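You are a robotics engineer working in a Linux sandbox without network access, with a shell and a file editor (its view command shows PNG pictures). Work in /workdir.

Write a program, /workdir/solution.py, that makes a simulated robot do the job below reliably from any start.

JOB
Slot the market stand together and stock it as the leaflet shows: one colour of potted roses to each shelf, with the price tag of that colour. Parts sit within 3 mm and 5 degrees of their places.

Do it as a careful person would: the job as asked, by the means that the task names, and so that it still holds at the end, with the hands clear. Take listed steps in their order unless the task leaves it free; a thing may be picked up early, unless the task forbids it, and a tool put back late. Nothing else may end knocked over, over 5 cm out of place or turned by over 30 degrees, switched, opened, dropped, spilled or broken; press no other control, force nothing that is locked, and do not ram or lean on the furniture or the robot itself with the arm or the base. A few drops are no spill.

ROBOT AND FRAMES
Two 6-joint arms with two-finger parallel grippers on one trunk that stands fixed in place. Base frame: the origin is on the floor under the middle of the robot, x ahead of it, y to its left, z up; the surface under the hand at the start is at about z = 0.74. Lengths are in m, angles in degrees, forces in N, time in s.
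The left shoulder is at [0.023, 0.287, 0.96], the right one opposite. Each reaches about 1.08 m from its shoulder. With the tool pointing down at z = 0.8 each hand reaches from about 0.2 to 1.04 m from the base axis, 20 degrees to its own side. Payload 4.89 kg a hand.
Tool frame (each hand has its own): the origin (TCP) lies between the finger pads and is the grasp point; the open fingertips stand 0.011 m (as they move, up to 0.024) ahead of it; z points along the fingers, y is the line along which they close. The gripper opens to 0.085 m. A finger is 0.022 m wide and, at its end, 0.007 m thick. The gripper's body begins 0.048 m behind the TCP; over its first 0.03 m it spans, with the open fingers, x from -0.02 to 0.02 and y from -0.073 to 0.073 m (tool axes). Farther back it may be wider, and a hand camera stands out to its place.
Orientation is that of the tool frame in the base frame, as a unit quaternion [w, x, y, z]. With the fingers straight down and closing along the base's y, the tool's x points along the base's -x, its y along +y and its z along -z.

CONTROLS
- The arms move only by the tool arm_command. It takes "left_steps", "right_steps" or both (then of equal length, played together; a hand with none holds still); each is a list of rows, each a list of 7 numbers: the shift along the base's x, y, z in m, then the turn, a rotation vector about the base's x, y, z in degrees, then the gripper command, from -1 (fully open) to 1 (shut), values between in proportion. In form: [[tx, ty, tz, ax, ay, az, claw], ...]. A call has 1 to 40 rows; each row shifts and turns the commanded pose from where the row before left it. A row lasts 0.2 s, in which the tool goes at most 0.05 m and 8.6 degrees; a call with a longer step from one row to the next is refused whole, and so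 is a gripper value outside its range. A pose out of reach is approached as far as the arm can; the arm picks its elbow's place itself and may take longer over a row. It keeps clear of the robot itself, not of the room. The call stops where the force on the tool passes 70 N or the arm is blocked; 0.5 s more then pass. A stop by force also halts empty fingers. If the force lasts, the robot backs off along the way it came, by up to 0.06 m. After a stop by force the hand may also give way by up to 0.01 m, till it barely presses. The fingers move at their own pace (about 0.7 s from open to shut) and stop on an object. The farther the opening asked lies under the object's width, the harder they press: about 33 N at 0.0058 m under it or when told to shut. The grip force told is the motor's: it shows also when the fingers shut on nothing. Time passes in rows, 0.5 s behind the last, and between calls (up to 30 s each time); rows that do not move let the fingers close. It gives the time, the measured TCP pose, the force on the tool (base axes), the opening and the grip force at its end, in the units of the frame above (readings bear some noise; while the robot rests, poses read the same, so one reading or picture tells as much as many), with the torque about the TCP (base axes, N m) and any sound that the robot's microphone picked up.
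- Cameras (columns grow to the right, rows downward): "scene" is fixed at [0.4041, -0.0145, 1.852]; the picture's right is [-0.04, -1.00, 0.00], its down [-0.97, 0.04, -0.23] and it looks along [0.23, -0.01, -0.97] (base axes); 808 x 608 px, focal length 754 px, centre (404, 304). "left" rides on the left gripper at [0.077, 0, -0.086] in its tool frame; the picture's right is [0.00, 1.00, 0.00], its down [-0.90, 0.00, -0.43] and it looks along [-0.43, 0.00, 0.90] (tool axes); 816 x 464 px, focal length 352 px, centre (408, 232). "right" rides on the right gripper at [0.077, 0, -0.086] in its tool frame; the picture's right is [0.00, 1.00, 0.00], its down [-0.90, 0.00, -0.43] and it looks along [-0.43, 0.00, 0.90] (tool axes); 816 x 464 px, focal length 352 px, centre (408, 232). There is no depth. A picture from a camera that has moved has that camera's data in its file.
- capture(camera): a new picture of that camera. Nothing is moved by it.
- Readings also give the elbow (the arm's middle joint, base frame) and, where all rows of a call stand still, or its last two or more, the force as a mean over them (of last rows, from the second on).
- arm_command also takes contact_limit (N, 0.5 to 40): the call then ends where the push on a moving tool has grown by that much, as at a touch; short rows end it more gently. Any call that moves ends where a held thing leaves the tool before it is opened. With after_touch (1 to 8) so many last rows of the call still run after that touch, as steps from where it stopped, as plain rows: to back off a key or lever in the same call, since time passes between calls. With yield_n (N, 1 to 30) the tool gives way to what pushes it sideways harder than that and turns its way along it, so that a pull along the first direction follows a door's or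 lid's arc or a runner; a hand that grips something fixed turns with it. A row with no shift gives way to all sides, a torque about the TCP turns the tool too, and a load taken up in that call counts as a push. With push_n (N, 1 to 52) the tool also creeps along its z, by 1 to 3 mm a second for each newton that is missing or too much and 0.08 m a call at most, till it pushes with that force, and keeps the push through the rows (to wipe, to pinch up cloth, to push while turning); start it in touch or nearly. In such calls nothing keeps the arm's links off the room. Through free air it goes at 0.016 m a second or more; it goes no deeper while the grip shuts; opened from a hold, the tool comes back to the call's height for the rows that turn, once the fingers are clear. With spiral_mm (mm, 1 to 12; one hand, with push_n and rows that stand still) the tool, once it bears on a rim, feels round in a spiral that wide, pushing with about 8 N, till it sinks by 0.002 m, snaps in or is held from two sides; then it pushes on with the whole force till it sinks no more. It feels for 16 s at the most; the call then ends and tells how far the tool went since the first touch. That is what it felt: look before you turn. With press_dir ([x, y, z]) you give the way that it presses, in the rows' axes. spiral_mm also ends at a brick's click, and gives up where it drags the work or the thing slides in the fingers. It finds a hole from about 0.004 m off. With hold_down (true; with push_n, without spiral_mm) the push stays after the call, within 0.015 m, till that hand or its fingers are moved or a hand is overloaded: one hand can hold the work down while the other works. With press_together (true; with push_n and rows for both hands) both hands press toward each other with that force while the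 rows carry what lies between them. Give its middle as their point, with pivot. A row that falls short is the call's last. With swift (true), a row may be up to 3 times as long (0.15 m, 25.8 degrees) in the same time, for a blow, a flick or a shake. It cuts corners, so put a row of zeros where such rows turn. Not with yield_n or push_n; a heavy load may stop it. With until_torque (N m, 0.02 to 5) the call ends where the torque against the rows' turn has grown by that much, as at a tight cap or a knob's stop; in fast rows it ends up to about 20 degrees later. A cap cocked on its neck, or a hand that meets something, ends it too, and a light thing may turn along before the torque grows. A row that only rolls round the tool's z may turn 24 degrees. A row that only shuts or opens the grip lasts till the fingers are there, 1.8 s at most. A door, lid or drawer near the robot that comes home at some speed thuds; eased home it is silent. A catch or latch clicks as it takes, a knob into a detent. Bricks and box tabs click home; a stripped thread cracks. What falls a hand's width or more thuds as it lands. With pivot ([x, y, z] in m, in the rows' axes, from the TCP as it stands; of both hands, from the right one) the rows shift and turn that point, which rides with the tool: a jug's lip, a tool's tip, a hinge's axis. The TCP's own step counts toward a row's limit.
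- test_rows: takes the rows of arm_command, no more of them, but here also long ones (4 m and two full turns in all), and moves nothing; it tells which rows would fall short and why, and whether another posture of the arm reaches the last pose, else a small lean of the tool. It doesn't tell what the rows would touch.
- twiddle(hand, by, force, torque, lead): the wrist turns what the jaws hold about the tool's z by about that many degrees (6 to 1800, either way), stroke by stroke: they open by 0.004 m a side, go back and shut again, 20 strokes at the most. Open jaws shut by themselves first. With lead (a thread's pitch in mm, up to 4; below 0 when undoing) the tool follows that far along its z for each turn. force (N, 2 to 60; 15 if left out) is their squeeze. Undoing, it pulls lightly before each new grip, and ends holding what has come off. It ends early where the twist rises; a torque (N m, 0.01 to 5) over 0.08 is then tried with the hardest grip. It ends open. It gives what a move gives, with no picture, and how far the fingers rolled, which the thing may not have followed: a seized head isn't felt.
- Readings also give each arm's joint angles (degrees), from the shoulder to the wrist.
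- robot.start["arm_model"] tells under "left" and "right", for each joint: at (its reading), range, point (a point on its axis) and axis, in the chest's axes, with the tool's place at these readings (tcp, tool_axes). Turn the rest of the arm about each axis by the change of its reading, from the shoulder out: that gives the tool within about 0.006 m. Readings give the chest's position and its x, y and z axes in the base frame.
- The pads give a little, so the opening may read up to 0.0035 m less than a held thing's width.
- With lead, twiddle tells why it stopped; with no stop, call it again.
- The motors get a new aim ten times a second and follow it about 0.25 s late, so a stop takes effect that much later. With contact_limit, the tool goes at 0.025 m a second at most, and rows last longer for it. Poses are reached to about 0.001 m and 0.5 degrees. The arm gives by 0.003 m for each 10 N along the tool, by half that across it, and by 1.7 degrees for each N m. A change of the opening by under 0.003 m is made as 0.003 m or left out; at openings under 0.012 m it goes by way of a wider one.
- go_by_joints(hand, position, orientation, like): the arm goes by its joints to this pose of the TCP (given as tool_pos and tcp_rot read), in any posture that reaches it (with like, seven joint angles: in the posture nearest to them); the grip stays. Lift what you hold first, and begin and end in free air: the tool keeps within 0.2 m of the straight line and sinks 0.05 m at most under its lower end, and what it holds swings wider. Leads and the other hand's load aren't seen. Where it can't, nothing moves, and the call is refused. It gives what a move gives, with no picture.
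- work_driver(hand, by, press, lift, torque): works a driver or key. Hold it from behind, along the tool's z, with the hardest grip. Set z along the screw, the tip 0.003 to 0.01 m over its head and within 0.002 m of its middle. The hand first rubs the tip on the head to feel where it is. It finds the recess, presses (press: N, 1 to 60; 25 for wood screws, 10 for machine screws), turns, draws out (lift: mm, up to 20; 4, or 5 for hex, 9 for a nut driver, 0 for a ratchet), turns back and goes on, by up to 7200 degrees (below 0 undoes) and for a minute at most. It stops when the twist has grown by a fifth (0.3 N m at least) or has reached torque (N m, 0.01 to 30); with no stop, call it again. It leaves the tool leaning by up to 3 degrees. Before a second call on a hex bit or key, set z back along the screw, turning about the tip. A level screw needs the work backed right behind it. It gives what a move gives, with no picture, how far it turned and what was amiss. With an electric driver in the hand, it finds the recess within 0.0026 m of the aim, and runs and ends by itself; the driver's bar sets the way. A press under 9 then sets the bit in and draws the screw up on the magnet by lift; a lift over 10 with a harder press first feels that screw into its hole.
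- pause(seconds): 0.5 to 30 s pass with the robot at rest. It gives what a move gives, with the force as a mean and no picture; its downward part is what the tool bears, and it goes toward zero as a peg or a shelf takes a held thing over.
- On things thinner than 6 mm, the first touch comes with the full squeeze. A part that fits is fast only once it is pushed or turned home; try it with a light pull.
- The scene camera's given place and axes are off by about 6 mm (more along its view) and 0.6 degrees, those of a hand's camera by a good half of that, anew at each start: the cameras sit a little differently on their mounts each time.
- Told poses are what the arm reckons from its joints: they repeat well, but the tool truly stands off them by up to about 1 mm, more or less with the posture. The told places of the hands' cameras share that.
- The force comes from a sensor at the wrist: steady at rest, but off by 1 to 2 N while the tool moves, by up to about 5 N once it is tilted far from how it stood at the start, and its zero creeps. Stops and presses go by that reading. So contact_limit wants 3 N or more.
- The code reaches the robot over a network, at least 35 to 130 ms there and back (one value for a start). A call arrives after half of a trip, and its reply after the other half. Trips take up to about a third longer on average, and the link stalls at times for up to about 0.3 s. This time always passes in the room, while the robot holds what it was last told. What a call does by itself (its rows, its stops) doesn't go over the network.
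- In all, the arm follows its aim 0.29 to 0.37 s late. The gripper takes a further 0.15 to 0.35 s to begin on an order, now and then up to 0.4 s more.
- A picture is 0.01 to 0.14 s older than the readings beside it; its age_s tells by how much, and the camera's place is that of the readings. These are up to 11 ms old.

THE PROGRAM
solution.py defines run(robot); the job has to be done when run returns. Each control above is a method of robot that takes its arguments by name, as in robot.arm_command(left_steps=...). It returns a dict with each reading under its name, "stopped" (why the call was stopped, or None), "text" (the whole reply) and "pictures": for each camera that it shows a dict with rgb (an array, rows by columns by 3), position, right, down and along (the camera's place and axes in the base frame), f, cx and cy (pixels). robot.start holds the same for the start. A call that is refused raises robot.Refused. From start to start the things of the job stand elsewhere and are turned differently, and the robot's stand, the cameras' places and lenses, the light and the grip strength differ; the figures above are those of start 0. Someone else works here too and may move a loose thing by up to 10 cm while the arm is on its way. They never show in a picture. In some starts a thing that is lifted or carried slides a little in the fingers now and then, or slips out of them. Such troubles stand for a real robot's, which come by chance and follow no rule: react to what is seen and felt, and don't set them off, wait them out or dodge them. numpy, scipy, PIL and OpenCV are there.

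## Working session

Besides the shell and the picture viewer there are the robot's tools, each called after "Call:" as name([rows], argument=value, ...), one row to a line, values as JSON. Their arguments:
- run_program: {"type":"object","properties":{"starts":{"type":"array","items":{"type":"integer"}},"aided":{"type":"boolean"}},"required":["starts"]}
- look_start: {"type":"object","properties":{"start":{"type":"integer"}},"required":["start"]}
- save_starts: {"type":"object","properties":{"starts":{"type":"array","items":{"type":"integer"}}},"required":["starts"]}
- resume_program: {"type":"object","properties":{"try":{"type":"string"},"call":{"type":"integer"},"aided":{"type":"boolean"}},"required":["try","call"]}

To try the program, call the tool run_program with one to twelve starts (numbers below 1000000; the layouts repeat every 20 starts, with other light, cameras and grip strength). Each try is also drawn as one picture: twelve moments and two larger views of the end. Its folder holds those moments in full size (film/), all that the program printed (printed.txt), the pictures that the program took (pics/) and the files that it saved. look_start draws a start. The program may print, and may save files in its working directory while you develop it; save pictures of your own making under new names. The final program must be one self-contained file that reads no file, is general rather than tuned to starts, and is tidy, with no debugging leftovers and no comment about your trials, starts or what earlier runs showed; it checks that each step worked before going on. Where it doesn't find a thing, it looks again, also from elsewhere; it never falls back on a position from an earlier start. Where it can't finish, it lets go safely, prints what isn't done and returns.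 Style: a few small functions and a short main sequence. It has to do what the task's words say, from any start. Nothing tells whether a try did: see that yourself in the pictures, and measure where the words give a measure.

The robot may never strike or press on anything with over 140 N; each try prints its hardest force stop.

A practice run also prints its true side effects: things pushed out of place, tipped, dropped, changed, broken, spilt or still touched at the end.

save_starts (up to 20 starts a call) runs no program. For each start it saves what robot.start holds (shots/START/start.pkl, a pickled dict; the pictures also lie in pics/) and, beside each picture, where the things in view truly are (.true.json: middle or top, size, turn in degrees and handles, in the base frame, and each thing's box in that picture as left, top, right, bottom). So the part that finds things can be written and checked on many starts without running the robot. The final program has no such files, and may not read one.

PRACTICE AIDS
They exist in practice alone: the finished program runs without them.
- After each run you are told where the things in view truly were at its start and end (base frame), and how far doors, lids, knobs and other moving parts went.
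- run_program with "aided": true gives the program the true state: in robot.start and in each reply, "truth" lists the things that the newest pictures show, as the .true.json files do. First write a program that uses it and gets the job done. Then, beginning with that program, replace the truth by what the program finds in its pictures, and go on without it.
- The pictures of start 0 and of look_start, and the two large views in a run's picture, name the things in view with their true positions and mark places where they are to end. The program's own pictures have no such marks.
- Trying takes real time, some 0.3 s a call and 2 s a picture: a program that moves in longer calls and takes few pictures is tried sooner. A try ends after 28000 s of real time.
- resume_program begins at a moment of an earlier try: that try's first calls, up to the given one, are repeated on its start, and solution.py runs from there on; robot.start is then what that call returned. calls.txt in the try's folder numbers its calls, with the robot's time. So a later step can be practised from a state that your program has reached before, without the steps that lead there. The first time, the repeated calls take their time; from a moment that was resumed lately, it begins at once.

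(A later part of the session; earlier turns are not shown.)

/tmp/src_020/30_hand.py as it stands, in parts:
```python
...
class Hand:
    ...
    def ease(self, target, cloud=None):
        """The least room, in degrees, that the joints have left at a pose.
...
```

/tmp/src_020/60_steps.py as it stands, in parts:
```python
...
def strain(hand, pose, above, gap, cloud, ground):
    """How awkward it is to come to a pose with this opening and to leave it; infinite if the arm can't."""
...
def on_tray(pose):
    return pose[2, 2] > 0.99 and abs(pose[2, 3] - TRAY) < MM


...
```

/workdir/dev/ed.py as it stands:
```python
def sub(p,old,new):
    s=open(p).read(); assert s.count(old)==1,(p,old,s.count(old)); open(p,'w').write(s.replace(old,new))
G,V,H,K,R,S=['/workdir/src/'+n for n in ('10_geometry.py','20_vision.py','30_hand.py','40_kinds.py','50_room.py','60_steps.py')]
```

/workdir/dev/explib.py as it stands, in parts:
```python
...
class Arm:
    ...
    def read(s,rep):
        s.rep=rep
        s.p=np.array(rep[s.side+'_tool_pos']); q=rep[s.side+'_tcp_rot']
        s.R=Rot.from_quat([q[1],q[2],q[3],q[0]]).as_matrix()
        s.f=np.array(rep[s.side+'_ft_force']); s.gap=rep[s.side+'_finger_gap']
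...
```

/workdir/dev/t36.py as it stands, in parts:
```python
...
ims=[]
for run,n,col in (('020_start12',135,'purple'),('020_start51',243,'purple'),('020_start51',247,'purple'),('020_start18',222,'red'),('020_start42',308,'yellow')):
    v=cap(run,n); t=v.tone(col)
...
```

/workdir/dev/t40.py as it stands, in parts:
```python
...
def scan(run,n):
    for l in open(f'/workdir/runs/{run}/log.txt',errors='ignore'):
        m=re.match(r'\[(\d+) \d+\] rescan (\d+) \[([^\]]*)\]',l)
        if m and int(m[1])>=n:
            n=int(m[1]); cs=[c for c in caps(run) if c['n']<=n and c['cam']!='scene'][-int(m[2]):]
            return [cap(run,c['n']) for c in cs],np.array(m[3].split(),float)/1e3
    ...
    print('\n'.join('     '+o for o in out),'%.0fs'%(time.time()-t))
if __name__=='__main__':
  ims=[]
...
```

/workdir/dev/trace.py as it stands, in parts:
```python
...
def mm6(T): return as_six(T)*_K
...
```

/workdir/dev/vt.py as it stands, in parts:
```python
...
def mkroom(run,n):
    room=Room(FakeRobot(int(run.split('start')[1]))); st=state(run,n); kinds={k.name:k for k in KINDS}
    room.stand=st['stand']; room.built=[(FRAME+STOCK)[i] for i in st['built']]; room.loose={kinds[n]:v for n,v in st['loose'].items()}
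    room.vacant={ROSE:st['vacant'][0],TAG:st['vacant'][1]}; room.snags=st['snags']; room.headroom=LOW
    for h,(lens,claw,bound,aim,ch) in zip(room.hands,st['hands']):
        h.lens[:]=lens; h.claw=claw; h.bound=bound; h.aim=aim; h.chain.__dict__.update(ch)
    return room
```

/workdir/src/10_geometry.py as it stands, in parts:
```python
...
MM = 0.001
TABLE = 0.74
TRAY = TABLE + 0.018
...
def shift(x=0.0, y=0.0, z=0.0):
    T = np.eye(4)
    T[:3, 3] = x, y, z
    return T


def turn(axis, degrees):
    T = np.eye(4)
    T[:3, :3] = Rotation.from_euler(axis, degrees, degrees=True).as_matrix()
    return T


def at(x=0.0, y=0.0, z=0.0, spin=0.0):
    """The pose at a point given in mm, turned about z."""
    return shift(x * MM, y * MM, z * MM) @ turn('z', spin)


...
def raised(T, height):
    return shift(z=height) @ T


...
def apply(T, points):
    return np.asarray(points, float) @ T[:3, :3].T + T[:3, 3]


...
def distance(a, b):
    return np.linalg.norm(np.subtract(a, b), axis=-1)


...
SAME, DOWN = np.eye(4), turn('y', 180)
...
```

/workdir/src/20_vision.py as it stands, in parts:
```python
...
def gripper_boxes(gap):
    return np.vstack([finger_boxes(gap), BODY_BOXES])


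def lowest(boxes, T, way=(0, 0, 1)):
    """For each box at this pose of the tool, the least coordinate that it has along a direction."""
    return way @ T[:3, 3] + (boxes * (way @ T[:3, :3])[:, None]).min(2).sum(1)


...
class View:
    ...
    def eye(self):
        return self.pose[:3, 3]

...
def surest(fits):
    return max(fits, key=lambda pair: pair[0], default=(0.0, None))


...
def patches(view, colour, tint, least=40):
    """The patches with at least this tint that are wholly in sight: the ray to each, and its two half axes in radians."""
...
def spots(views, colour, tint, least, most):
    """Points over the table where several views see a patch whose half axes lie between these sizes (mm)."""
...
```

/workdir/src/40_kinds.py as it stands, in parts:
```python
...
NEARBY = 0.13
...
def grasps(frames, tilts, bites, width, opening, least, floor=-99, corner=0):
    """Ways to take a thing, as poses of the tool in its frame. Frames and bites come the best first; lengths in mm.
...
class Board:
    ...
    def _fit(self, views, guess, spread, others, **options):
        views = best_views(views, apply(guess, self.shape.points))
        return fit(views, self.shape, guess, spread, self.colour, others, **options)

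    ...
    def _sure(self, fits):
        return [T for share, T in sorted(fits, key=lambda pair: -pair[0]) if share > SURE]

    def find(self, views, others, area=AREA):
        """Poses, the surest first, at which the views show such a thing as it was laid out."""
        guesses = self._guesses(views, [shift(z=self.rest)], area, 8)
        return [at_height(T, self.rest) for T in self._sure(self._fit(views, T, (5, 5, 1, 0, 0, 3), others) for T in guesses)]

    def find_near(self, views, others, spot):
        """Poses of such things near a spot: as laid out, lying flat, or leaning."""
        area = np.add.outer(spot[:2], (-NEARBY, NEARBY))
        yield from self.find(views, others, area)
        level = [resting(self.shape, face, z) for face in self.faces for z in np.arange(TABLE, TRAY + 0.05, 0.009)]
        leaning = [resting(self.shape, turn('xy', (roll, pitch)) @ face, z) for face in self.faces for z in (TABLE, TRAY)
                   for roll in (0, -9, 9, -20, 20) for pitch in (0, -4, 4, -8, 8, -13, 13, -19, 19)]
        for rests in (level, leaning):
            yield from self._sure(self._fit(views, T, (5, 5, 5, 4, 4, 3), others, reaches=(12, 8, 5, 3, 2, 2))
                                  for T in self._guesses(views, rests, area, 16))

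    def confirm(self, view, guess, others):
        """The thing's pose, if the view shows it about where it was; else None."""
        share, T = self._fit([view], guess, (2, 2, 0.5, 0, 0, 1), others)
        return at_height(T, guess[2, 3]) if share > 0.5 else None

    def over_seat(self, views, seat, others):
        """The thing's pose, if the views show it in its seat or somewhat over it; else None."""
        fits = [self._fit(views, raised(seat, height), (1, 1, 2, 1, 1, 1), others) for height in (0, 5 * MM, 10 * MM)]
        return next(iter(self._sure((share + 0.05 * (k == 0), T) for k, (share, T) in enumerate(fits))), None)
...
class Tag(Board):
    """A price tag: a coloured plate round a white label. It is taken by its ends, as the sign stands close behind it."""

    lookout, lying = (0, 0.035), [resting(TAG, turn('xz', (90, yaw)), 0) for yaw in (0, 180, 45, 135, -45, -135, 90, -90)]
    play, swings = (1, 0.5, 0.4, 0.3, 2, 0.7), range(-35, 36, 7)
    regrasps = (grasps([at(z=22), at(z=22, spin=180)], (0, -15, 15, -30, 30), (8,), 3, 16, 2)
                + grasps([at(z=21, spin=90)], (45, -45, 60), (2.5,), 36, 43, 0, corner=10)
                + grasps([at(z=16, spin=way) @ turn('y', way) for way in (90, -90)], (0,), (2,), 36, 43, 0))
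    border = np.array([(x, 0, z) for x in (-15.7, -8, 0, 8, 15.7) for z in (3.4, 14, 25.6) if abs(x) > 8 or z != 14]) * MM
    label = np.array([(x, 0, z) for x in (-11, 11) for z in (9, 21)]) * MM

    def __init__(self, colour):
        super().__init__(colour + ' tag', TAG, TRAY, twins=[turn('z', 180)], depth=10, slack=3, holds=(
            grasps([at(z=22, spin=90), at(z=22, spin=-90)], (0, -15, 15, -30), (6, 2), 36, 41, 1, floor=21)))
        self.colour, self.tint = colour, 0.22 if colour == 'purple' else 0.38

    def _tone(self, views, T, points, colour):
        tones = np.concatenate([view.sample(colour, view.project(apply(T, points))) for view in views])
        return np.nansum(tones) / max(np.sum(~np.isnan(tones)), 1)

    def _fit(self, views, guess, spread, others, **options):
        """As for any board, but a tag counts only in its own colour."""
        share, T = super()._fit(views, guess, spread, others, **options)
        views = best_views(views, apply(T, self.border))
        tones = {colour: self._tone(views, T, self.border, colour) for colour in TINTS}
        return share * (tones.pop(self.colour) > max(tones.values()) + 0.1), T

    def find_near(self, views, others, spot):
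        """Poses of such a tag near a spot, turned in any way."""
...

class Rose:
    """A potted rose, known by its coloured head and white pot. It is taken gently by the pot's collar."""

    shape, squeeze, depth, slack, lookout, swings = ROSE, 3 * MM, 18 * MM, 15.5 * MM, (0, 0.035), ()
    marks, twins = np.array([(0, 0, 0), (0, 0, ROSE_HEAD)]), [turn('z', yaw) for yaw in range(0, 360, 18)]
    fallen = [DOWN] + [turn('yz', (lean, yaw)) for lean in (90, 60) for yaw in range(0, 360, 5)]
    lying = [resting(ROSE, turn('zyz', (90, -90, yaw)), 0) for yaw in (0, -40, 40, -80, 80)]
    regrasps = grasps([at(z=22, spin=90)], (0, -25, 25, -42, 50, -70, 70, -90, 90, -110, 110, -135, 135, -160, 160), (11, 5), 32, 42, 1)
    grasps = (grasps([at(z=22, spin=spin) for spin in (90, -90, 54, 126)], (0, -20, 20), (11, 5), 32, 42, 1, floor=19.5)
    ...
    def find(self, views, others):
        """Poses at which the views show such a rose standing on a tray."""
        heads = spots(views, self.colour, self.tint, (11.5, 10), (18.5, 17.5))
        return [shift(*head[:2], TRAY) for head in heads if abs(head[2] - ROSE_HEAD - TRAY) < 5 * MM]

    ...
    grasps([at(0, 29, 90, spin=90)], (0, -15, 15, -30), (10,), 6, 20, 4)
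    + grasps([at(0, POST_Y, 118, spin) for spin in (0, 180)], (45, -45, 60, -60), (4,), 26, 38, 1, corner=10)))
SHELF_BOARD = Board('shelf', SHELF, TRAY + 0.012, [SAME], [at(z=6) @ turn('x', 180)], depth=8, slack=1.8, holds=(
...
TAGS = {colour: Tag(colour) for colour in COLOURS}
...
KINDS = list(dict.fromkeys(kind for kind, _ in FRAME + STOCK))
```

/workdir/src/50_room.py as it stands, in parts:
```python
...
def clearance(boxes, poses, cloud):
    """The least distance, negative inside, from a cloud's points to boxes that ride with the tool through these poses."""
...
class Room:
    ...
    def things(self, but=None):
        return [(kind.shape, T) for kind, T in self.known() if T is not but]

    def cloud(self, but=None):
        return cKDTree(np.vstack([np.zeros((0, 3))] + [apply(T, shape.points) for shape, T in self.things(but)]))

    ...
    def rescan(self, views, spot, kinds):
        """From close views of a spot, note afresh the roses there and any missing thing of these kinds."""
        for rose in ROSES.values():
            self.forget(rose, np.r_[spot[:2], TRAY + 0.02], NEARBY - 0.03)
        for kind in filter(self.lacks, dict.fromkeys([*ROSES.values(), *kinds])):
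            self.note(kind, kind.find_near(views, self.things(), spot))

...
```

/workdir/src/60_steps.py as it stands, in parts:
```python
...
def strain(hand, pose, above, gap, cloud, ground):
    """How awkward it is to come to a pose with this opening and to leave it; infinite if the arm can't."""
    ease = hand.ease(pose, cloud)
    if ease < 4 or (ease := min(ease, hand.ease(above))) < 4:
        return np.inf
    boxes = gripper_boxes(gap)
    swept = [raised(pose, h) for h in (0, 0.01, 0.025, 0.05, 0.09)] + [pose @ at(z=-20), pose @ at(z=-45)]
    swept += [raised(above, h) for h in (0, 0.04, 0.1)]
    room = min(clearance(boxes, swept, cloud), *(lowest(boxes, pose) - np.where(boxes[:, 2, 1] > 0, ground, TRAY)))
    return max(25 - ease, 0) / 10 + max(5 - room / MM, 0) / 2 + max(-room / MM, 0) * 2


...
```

View /workdir/dev/v.png

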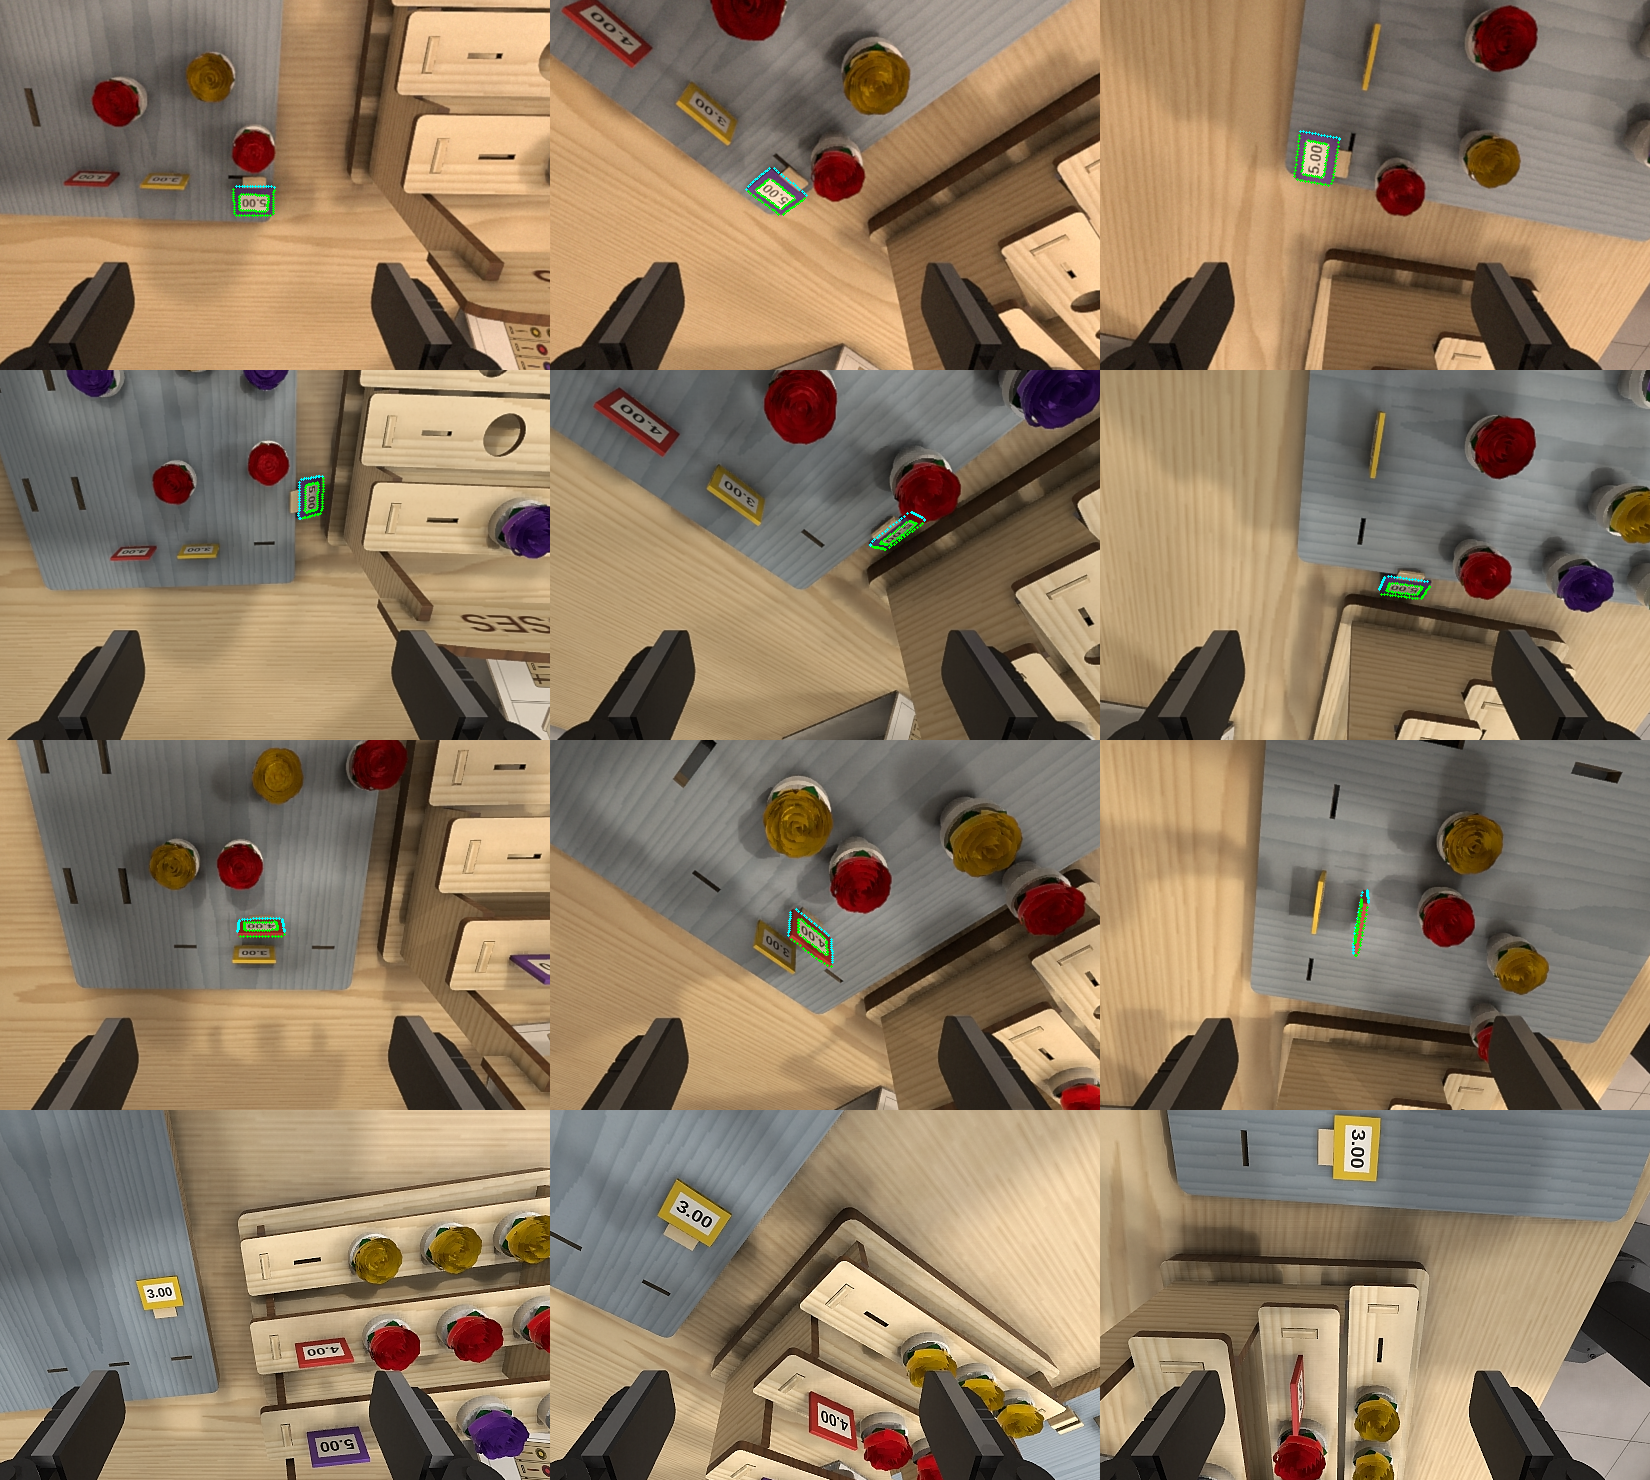

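```bash
cd /workdir; cat > dev/t41.py <<'E'
exec(open('/workdir/dev/t40.py').read().replace("__name__=='__main__'","0"))
for run,n,col in (('020_start12',130,'purple'),('020_start12',1100,'purple'),('020_start51',242,'purple'),('020_start18',221,'red'),('017_start3',252,'yellow')):
    views,spot=scan(run,n); room=mkroom(run,n); k=TAGS[col]; room.loose[k]=[]
    print(run,spot,(np.array(spots(views,col,k.tint,(15,0),(30,25)))*1e3).round().tolist())
    if col=='yellow':
        for v in views: print('   ',v.n,[((v.eye+r*(TRAY-v.eye[2])/r[2])*1e3).round().tolist()[:2]+(s*(TRAY-v.eye[2])/r[2]*1e3).round(1).tolist() for r,s in patches(v,col,k.tint)])
    for T in itertools.islice(k.find_near(views,room.things(),spot),2):
        for U in (T,T@at(z=28)@DOWN):
            q,W=k._fit(views,U,(3,3,3,12,12,8),room.things(),reaches=(3,2,2))
            tab=np.array([(x,0,z) for x in (-6,0,6) for z in (-3,-7)])*MM; side=np.array([(x,0,z) for x in (-15,15) for z in (-4,-8)])*MM
            print('    q%.2f'%q,mm6(W).round(),'tab/beside',[(round(k._tone(views,W,tab,c),2),round(k._tone(views,W,side,c),2)) for c in ('wood','yellow')])
E
python3 dev/t41.py
```

```text
020_start12 [ 0.88 -0.26  0.87] [[906.0, -258.0, 756.0], [682.0, -314.0, 794.0]]
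    q0.88 [ 892. -257.  759.   70.   70.   68.] tab/beside [(np.float64(0.15), np.float64(0.05)), (np.float64(0.17), np.float64(0.07))]
    q0.79 [ 921. -257.  758.   66.  -66.  -72.] tab/beside [(np.float64(0.18), np.float64(0.21)), (np.float64(0.07), np.float64(0.15))]
020_start12 [ 0.69 -0.17  0.78] [[905.0, -259.0, 756.0]]
    q0.58 [ 908. -247.  759.   90.    6.  -16.] tab/beside [(np.float64(0.21), np.float64(0.15)), (np.float64(-0.16), np.float64(-0.17))]
    q0.46 [ 904. -275.  760.  -22. -123. -121.] tab/beside [(np.float64(0.17), np.float64(0.18)), (np.float64(0.05), np.float64(0.05))]
020_start51 [ 0.86 -0.32  0.96] [[817.0, -275.0, 745.0], [710.0, -318.0, 795.0], [714.0, -442.0, 793.0]]
    q0.80 [ 816. -261.  740.   53.    0.    1.] tab/beside [(np.float64(0.07), np.float64(0.08)), (np.float64(0.14), np.float64(0.16))]
    q0.78 [ 816. -286.  758.    2. -160.  -82.] tab/beside [(np.float64(0.19), np.float64(0.09)), (np.float64(0.21), np.float64(0.01))]
020_start18 [ 0.82 -0.36  0.87] [[766.0, -378.0, 796.0], [819.0, -363.0, 784.0], [702.0, -288.0, 795.0]]
    q0.89 [ 818. -363.  768.   -0.    0.  -90.] tab/beside [(np.float64(0.07), np.float64(0.1)), (np.float64(0.16), np.float64(0.04))]
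    q0.82 [ 818. -363.  797. -127. -126.    1.] tab/beside [(np.float64(0.1), np.float64(0.1)), (np.float64(0.12), np.float64(0.12))]
    q0.46 [ 818. -363.  761.    0.    0.  -90.] tab/beside [(np.float64(0.09), np.float64(0.14)), (np.float64(0.11), np.float64(0.04))]
    q0.46 [ 818. -364.  789. -127. -126.   -1.] tab/beside [(np.float64(0.03), np.float64(0.03)), (np.float64(0.05), np.float64(0.05))]
017_start3 [ 0.74 -0.2   0.87] [[748.0, -277.0, 758.0], [702.0, -109.0, 809.0], [687.0, -4.0, 809.0], [694.0, -56.0, 809.0]]
    254 [[700.0, 37.0, 19.5, 18.3], [709.0, -26.0, 19.2, 18.8], [719.0, -90.0, 19.6, 18.8], [748.0, -277.0, 23.3, 18.8]]
    256 [[747.0, -277.0, 24.1, 17.9]]
    258 [[680.0, 3.0, 19.6, 18.6], [748.0, -277.0, 24.3, 19.7], [690.0, -63.0, 19.7, 19.2], [671.0, 68.0, 19.8, 18.2]]
    260 [[743.0, 64.0, 21.5, 18.9], [753.0, -7.0, 21.6, 19.2], [748.0, -277.0, 23.4, 13.9], [763.0, -78.0, 21.8, 19.3]]
    262 [[710.0, -109.0, 20.8, 20.4], [748.0, -276.0, 20.9, 18.4]]
    q0.91 [ 761. -276.  759.   72.  -63.  -65.] tab/beside [(np.float64(0.41), np.float64(0.23)), (np.float64(0.2), np.float64(-0.06))]
    q0.70 [ 733. -279.  759.   65.   74.   75.] tab/beside [(np.float64(0.23), np.float64(0.24)), (np.float64(-0.07), np.float64(-0.08))]
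```

```bash
cd /workdir; python3 - <<'E'
exec(open('/workdir/dev/ed.py').read())
sub(K,"""                + grasps([at(z=21, spin=90)], (45, -45, 60), (2.5,), 36, 43, 0, corner=10)
                + grasps([at(z=16, spin=way) @ turn('y', way) for way in (90, -90)], (0,), (2,), 36, 43, 0))
""","""                + grasps([at(z=21, spin=way) @ turn('y', way) for way in (90, -90)], (0, 25, -25, 45, -45, 65, -65), (2.3,),
                         36, 43, 0, corner=10))
""")
sub(K,"""    label = np.array([(x, 0, z) for x in (-11, 11) for z in (9, 21)]) * MM
""","""    label = np.array([(x, 0, z) for x in (-11, 11) for z in (9, 21)]) * MM
    tab, beside = (np.array([(x, 0, z) for x in xs for z in (-3, -7)]) * MM for xs in ((-6, 0, 6), (-15, 15)))
""")
s=open(K).read()
a=s.index('''    def find_near(self, views, others, spot):
        """Poses of such a tag near''')
b=s.index('''class Rose:''')
s=s[:a]+'''    def find_near(self, views, others, spot):
        """Poses of such a tag near a spot, turned in any way. Its wooden tab tells which edge is the lower one."""
        def hue(T):
            return self._tone(views, T, self.border, self.colour) - self._tone(views, T, self.label, self.colour)

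        def tabbed(T):
            return sum(self._tone(views, T, self.tab, tone) - self._tone(views, T, self.beside, tone) for tone in ('wood', 'yellow'))

        for point in spots(views, self.colour, self.tint, (15, 0), (30, 25)):
            if distance(point[:2], spot[:2]) < NEARBY:
                guesses = (shift(*point) @ turn('xz', (lean, yaw)) @ at(z=-14) for lean in (0, 30, 60, 90) for yaw in range(0, 360, 10))
                fits = [self._fit(views, T, (3, 3, 3, 12, 12, 8), others) for T in sorted(guesses, key=hue)[-12:]]
                for T in self._sure(fits)[:1]:
                    fits = [self._fit(views, T @ flip, (3, 3, 3, 12, 12, 8), others, reaches=(3, 2, 2)) for flip in (SAME, at(z=28) @ DOWN)]
                    yield surest((share + tabbed(T), T) for share, T in fits)[1]
        yield from self.find(views, others, np.add.outer(spot[:2], (-NEARBY, NEARBY)))


'''+s[b:]
open(K,'w').write(s)
E
python3 dev/t40.py 020_12:130:purple-tag 020_51:242:purple-tag 020_18:221:red-tag 020_42:307:yellow-tag
```

```text
020_12:130:purple-tag [array([ 892., -257.,  759.,   70.,   70.,   68.])] 3s
     it is out of reach 11s
020_51:242:purple-tag [array([ 816., -286.,  758.,    2., -160.,  -82.])] 2s
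     it is out of reach 12s
020_18:221:red-tag [array([ 818., -363.,  768.,   -0.,    0.,  -90.])] 4s
     right 2.5 grasp [ 0.  0. 39.  0. -0. 90.] tool [ 818. -363.  807.   -0.    0.   -0.] 0s
020_42:307:yellow-tag [array([ 806., -177.,  762.,    8.,    7.,  -86.])] 2s
     right 2.9 grasp [ 0.  0. 39.  0. -0. 90.] tool [ 806. -183.  800.   10.   -0.    4.] 0s
```

```bash
cd /workdir; python3 - <<'E'
exec(open('/workdir/dev/ed.py').read())
sub(K,"36, 43, 0, corner=10))","36, 43, 0, corner=-10))")
E
python3 dev/t40.py 020_12:130:purple-tag 020_51:242:purple-tag
cat > dev/t42.py <<'E'
"""why is a grasp hard: t42.py run:n:kind"""
exec(open('/workdir/dev/t40.py').read().replace("__name__=='__main__'","0"))
import re
run,n,name=sys.argv[1].split(':'); run=run.replace('_','_start'); kind={k.name:k for k in KINDS}[name.replace('-',' ')]
views,spot=scan(run,int(n)); room=mkroom(run,int(n)); room.loose[kind]=[]; room.rescan(views,spot,[kind])
T=[T for T in room.loose[kind] if not on_tray(T)][0]; cloud=room.cloud(but=T); print(mm6(T))
ground = TRAY if apply(T, kind.shape.points)[:, 2].min() > TRAY - 4 * MM else TABLE
for hand in room.hands:
  for tw in kind.twins[:2]:
    for g in [*kind.grasps,*getattr(kind,'regrasps',[])]:
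        P=T@tw@g.pose
        if P[2,2]<.05 and abs(P[2,1])<.45 and hand.ease(P)>0:
            b=gripper_boxes(g.opening); sw=[raised(P, h) for h in (0, 0.01, 0.025, 0.05, 0.09)] + [P @ at(z=-20), P @ at(z=-45)]+[raised(P@at(z=-60),h) for h in (0,.04,.1)]
            print(hand.name[0],mm6(P@DOWN).round(),'ease %.0f/%.0f'%(hand.ease(P),hand.ease(P,cloud)),'boxes',[int(clearance(b[[k]],sw,cloud)*1e3) for k in range(len(b))],'ground %.1f'%(1e3*min(lowest(b,P)-np.where(b[:,2,1]>0,ground,TRAY))),'strain %.1f'%strain(hand,P,P@at(z=-60),g.opening,cloud,ground))
E
python3 dev/t42.py 020_12:130:purple-tag;python3 dev/t42.py 020_51:242:purple-tag
```

```text
020_12:130:purple-tag [array([ 892., -257.,  759.,   70.,   70.,   68.])] 3s
     right 8.2 grasp [ -0.  21.  21. -69. -69. -69.] tool [ 913. -257.  779.   -0.    1.   -1.]
     -> [ 832. -429.  760.   84.  -37.  -37.]
     right 6.7 grasp [  0.  22.  28. -35.  35.  85.] tool [ 812. -448.  781.   17.  -43.   41.]
     -> [ 822. -438.  758.    0.    0.   -2.]
     right 3.0 grasp [ 0.  0. 39.  0. -0. 90.] tool [ 822. -438.  797.    0.   -0.   88.] 18s
020_51:242:purple-tag [array([ 816., -286.,  758.,    2., -160.,  -82.])] 3s
     it is out of reach 19s
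[ 891.63 -257.06  759.35   70.43   69.74   67.82]
r [ 913. -257.  779.   -0.    1.   -1.] ease 31/31 boxes [37, 38, 34, 25, 28, 22, 14, 31, 25, 44, 52, 40] ground -0.9 strain 4.7
r [ 914. -257.  782.   -0.  -24.   -1.] ease 55/55 boxes [28, 28, 24, 19, 28, 23, 10, 19, 13, 23, 6, 40] ground -0.9 strain 4.8
r [ 906. -257.  781.   -1.  -44.   -1.] ease 54/54 boxes [10, 10, 9, 1, 9, 9, 6, 0, 0, 8, -7, 43] ground -0.9 strain 20.5
[ 816.43 -285.82  757.51    2.27 -159.59  -81.66]
l [ 816. -256.  764.  -46.  -48.  -79.] ease 11/-1 boxes [1, -3, -9, -6, 0, -5, -9, -12, -15, -40, -20, -32] ground -40.7 strain inf
l [ 816. -256.  764.  -48.   47.   82.] ease 11/-1 boxes [0, -5, -9, -12, 1, -3, -9, -6, -15, -40, -20, -32] ground -4.9 strain inf
r [ 816. -257.  762.  -28.  -28.  -85.] ease 40/-1 boxes [0, -5, -9, -11, 0, -5, -9, -12, -15, -40, -20, -17] ground -2.3 strain inf
r [ 816. -255.  764.   -8.   -9.  -88.] ease 59/-1 boxes [-1, -6, -9, -12, 0, -5, -8, -12, -15, -29, -20, -7] ground -0.1 strain inf
r [ 816. -256.  764.  -46.  -48.  -79.] ease 18/-1 boxes [1, -3, -9, -6, 0, -5, -9, -12, -15, -40, -20, -32] ground -40.7 strain inf
r [ 816. -262.  767.    7.    7.  -88.] ease 61/-1 boxes [-2, -3, 6, -4, 0, -2, 2, -2, -3, -18, -14, 17] ground 3.7 strain inf
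r [ 816. -270.  768.   22.   23.  -86.] ease 46/46 boxes [0, 0, 17, 13, 0, 0, -6, -8, -4, 11, -11, 50] ground 3.5 strain 31.8
r [ 816. -257.  762.  -29.   28.   88.] ease 40/-1 boxes [0, -5, -9, -12, 0, -5, -9, -11, -15, -40, -20, -17] ground -2.3 strain inf
r [ 816. -256.  764.  -48.   47.   82.] ease 18/-1 boxes [0, -5, -9, -12, 1, -3, -9, -6, -15, -40, -20, -32] ground -4.9 strain inf
r [ 816. -255.  764.   -9.    8.   91.] ease 59/-1 boxes [0, -5, -8, -12, -1, -6, -9, -12, -15, -29, -20, -7] ground -0.1 strain inf
r [ 816. -262.  767.    7.   -7.   91.] ease 61/-1 boxes [0, -2, 2, -2, -2, -3, 6, -4, -3, -18, -14, 17] ground 3.7 strain inf
r [ 816. -270.  768.   23.  -23.   89.] ease 46/46 boxes [0, 0, -6, -8, 0, 0, 17, 13, -4, 11, -9, 50] ground 3.5 strain 27.3
```

```bash
cd /workdir; python3 - <<'E'
exec(open('/workdir/dev/ed.py').read())
sub(S,"""    room = min(clearance(boxes, swept, cloud), *(lowest(boxes, pose) - np.where(boxes[:, 2, 1] > 0, ground, TRAY)))
""","""    heights, fingers = lowest(boxes, pose), boxes[:, 2, 1] > 0  # the fingertips may just touch the ground
    room = min(clearance(boxes, swept, cloud), *np.where(fingers, 3 * (heights - ground) + 5 * MM, heights - TRAY))
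""")
sub(K,"""        area = np.add.outer(spot[:2], (-NEARBY, NEARBY))
        yield from self.find(views, others, area)
""","""        area, wider = (np.add.outer(spot[:2], (-reach, reach)) for reach in (NEARBY, 2 * NEARBY))
        yield from self.find(views, others, area)
""")
sub(K,"""                   for roll in (0, -9, 9, -20, 20) for pitch in (0, -4, 4, -8, 8, -13, 13, -19, 19)]
        for rests in (level, leaning):
""","""                   for roll in (0, -9, 9, -20, 20) for pitch in (0, -4, 4, -8, 8, -13, 13, -19, 19, -25, 25)]
        for rests, area in ((level, wider), (leaning, area)):
""")
E
python3 dev/t40.py 020_19:73:side 020_45:132:sign 020_44:143:shelf 020_57:114:shelf 020_43:107:sign
```

```text
020_19:73:side [array([ 584., -449.,  743.,   58.,   75.,  -59.])] 13s
     it is out of reach 0s
020_45:132:sign [] 45s
020_44:143:shelf [array([606.,  76., 752.,  31.,   1.,   4.])] 27s
     it is out of reach 0s
020_57:114:shelf [] 26s
020_43:107:sign [array([677., -93., 786.,  70.,  80.,  72.])] 21s
     it is out of reach 0s
```

View /workdir/dev/v.png

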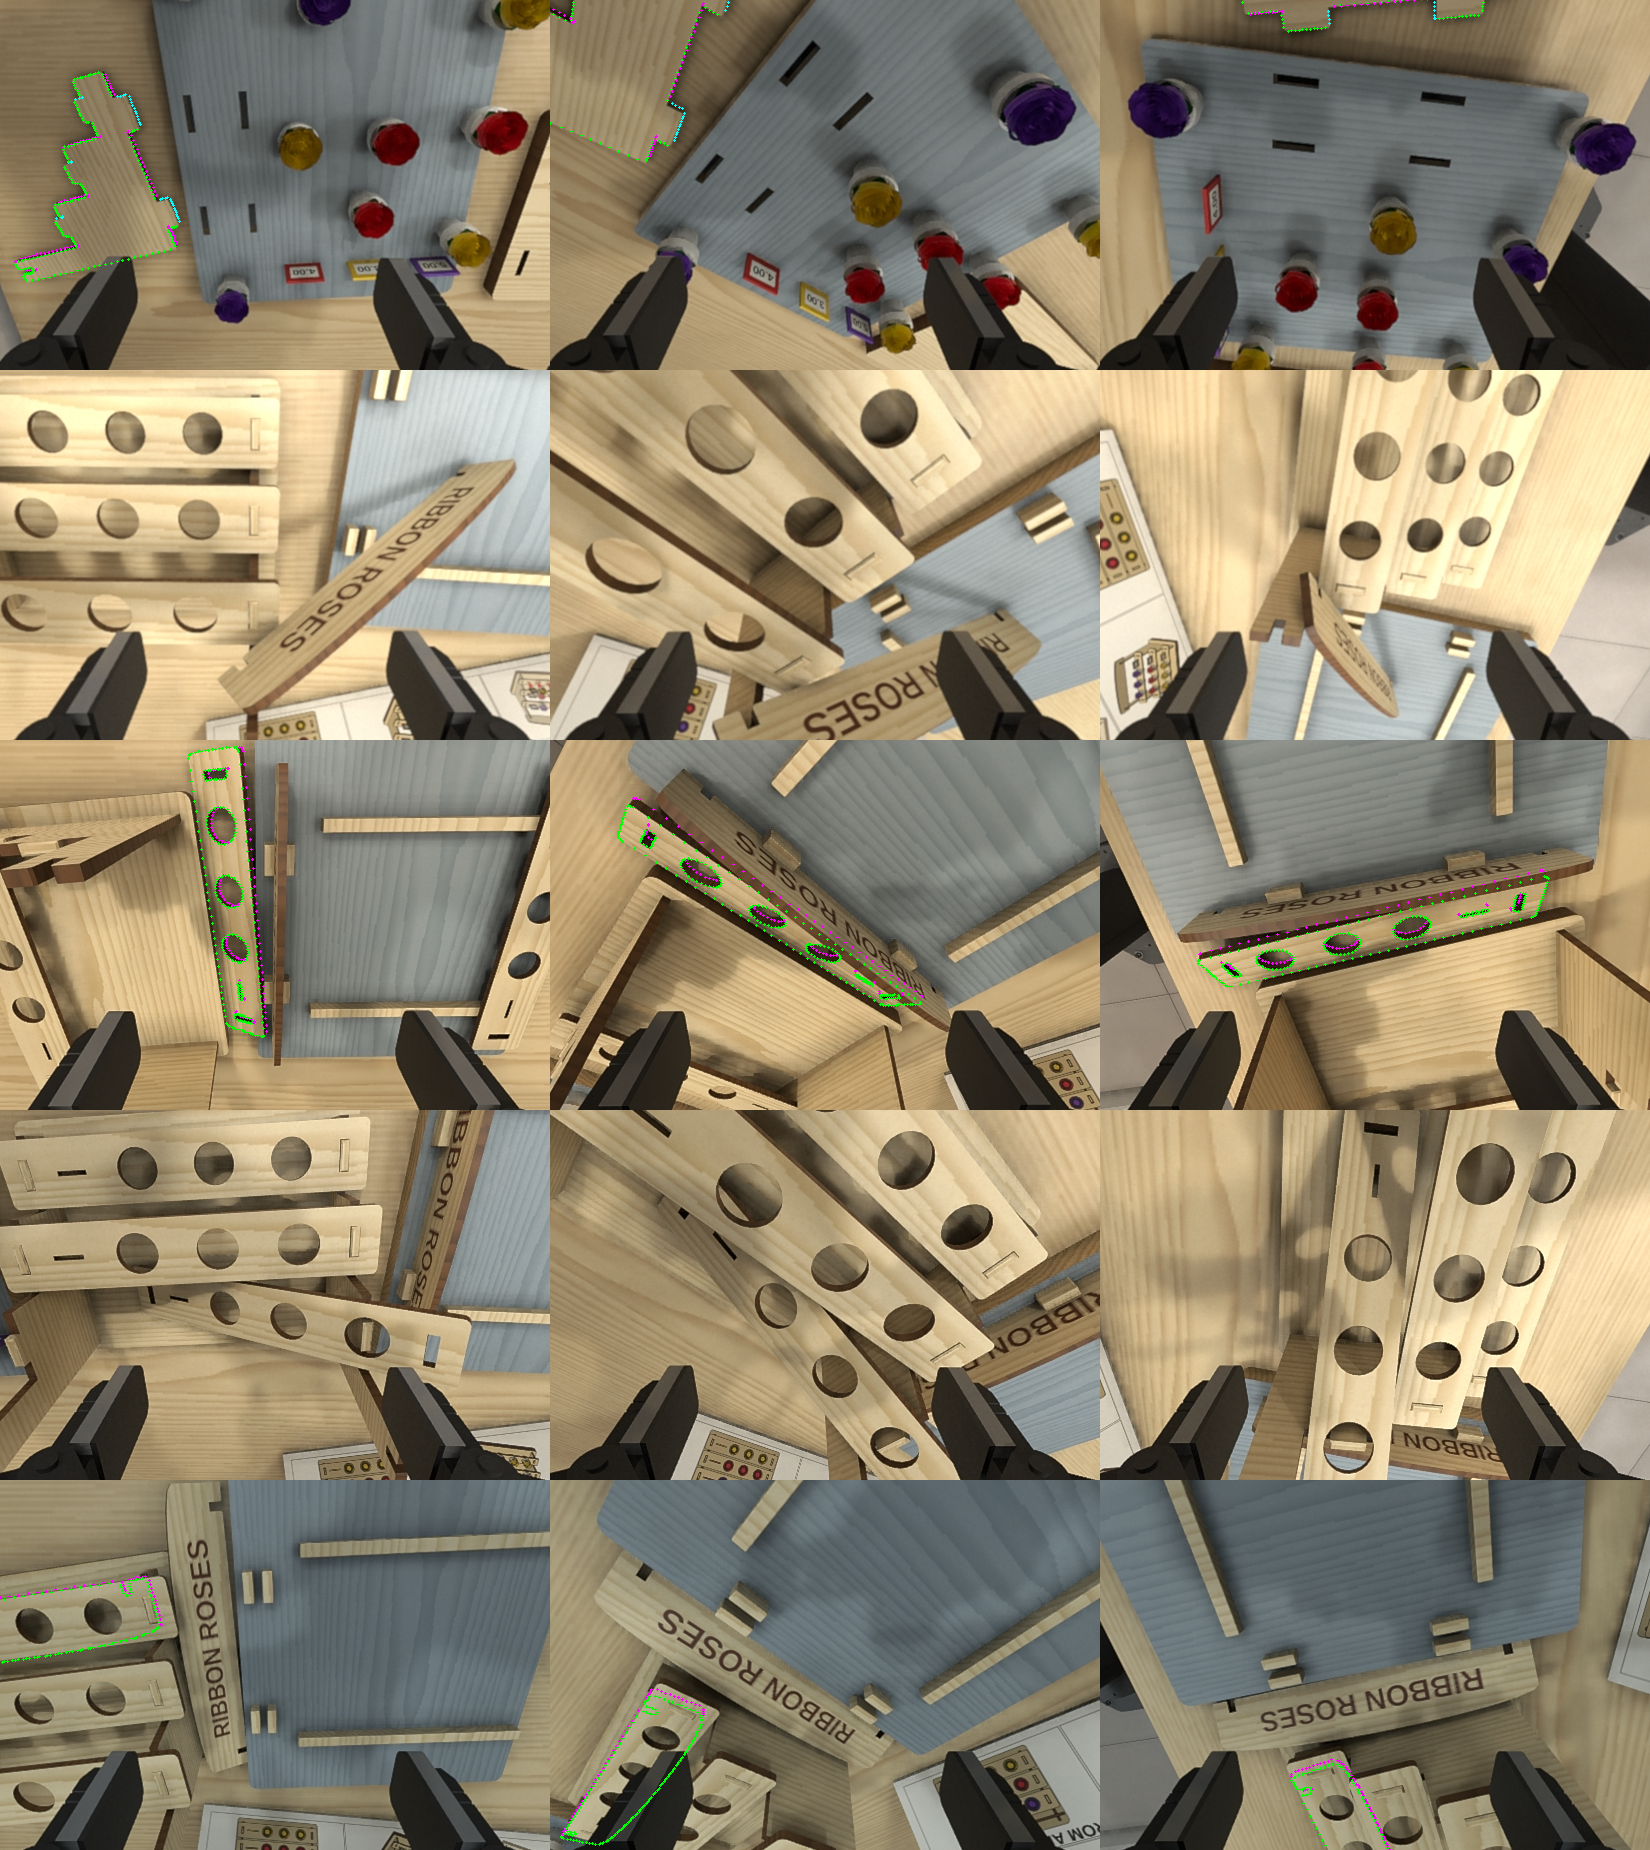

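```bash
cd /workdir; cat dev/t34.py; python3 dev/t42.py 020_19:73:side
```

```text
"""lying side/sign/shelf: plan feasibility over layouts"""
__name__='x'
exec(open('/workdir/dev/t14.py').read())
def pick(room,kind,ch):
    room.forget(kind,middle(kind.shape,ch.pose),MM)
    if on_tray(ch.pose) and kind.shape is SIDE: room.vacant[TAG]+=[ch.pose@at(0,y,0,spin=90) for y in FOOT_SLOT_Y]
    ch.hand.load=kind; ch.hand.origin=ch.pose; out.append('%s%.0f'%(ch.hand.name[0].upper(),ch.cost)); return ch.hand
def lay_down(room,hand,goal): room.loose[hand.load].append(goal)
Room.seek=lambda *a:None
rng=np.random.default_rng(1)
for s in map(int,sys.argv[1:]):
    room=layout(s); res=[]
    for kind,place in FRAME:
        out=[]
        h=fetch(room,kind,room.stand@place)
        if kind is not SHELF_BOARD:
            o=h.origin; keep=room.loose[kind]; r=[]
            for k in range(4):
                f=rng.uniform(0,.7); p=o[:3,3]*(1-f)+f*(room.stand@place)[:3,3]+rng.normal(0,.02,3)
                if kind is SIDE_BOARD: p=o[:3,3]+(0,-.1,0) if k<2 else room.stand[:3,3]
                else: p=o[:3,3]+(0,.08,0)
                T=shift(p[0],p[1],0)@turn('z',heading(o)+rng.normal(0,25)+90*(kind is SIGN_BOARD)*0)@resting(kind.shape,(kind.faces[k%len(kind.faces)] if kind is SIDE_BOARD else turn('x',90*(-1)**k)),TRAY)
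                room.loose[kind]=[T]; out=[]
                try: fetch(room,kind,room.stand@place); r.append('>'.join(out))
                except Trouble as e: r.append('X')
            room.loose[kind]=keep; res.append(kind.name+':'+','.join(r))
        room.built.append((kind,place))
    print(s,'yaw %.0f'%heading(room.stand),*res,flush=True)
[ 583.53 -449.37  742.75   58.27   75.5   -58.6 ]
```

```bash
cd /workdir; (python3 dev/t34.py 0 1 3 4 6 9 11 13 15 19 > /tmp/a.txt &) ; sleep 1; python3 - <<'E'
exec(open('/workdir/dev/ed.py').read())
sub(K,"""(45, -45, 60, -60), (4,), 26, 38, 1, corner=10)))""","""(45, -45, 60, -60, 75, -75, 90, -90), (4,), 26, 38, 1, corner=10)))""")
E
python3 dev/t34.py 0 1 3 4 6 9 11 13 15 19 > /tmp/b.txt; sleep 5; paste -d'\n' /tmp/a.txt /tmp/b.txt;  python3 dev/t42.py 020_19:73:side
```

```text
0 yaw -77 side:X,R4,X,L5 side:X,R4,R6,X sign:X,X,X,X
0 yaw -77 side:X,R4,X,L5 side:X,R4,R6,X sign:X,X,X,X
1 yaw 8 side:X,X,R4,L5 side:X,X,X,X sign:X,X,X,X
1 yaw 8 side:X,X,R4,L5 side:X,X,X,X sign:X,X,X,X
3 yaw -82 side:X,R3,X,X side:X,R2,R6,X sign:R5,R5,R5,R5
3 yaw -82 side:X,R3,X,X side:X,R2,R6,X sign:R5,R5,R5,R5
4 yaw 5 side:X,R4,R4,L3 side:X,X,X,X sign:X,X,X,X
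4 yaw 5 side:X,R4,R4,L3 side:X,X,X,X sign:X,X,X,X
6 yaw -84 side:X,R3,X,L5 side:X,R3,R3,X sign:R5,R4,R5,R4
6 yaw -84 side:X,R3,X,L5 side:X,R3,R3,X sign:R5,R4,R5,R4
9 yaw -85 side:X,R4,X,R4 side:X,R3,R5,X sign:R4,R3,R4,R3
9 yaw -85 side:X,R4,X,R4 side:X,R3,R5,X sign:R4,R3,R4,R3
11 yaw -92 side:X,R3,X,R4 side:X,R2,R7,X sign:R5,R4,R5,R4
11 yaw -92 side:X,R3,X,R4 side:X,R2,R7,X sign:R5,R4,R5,R4
13 yaw -90 side:X,R4,X,X side:X,R4,R4,X sign:R4,R3,R4,R3
13 yaw -90 side:X,R4,X,X side:X,R4,R4,X sign:R4,R3,R4,R3
15 yaw -92 side:X,R3,X,R6 side:X,R3,R4,X sign:X,X,X,X
15 yaw -92 side:X,R3,X,R6 side:X,R3,R4,X sign:X,X,X,X
19 yaw -90 side:X,R4,L7,L4 side:X,R2,R5,X sign:X,X,X,X
19 yaw -90 side:X,R4,L7,L4 side:X,R2,R5,X sign:X,X,X,X
[ 583.53 -449.37  742.75   58.27   75.5   -58.6 ]
```

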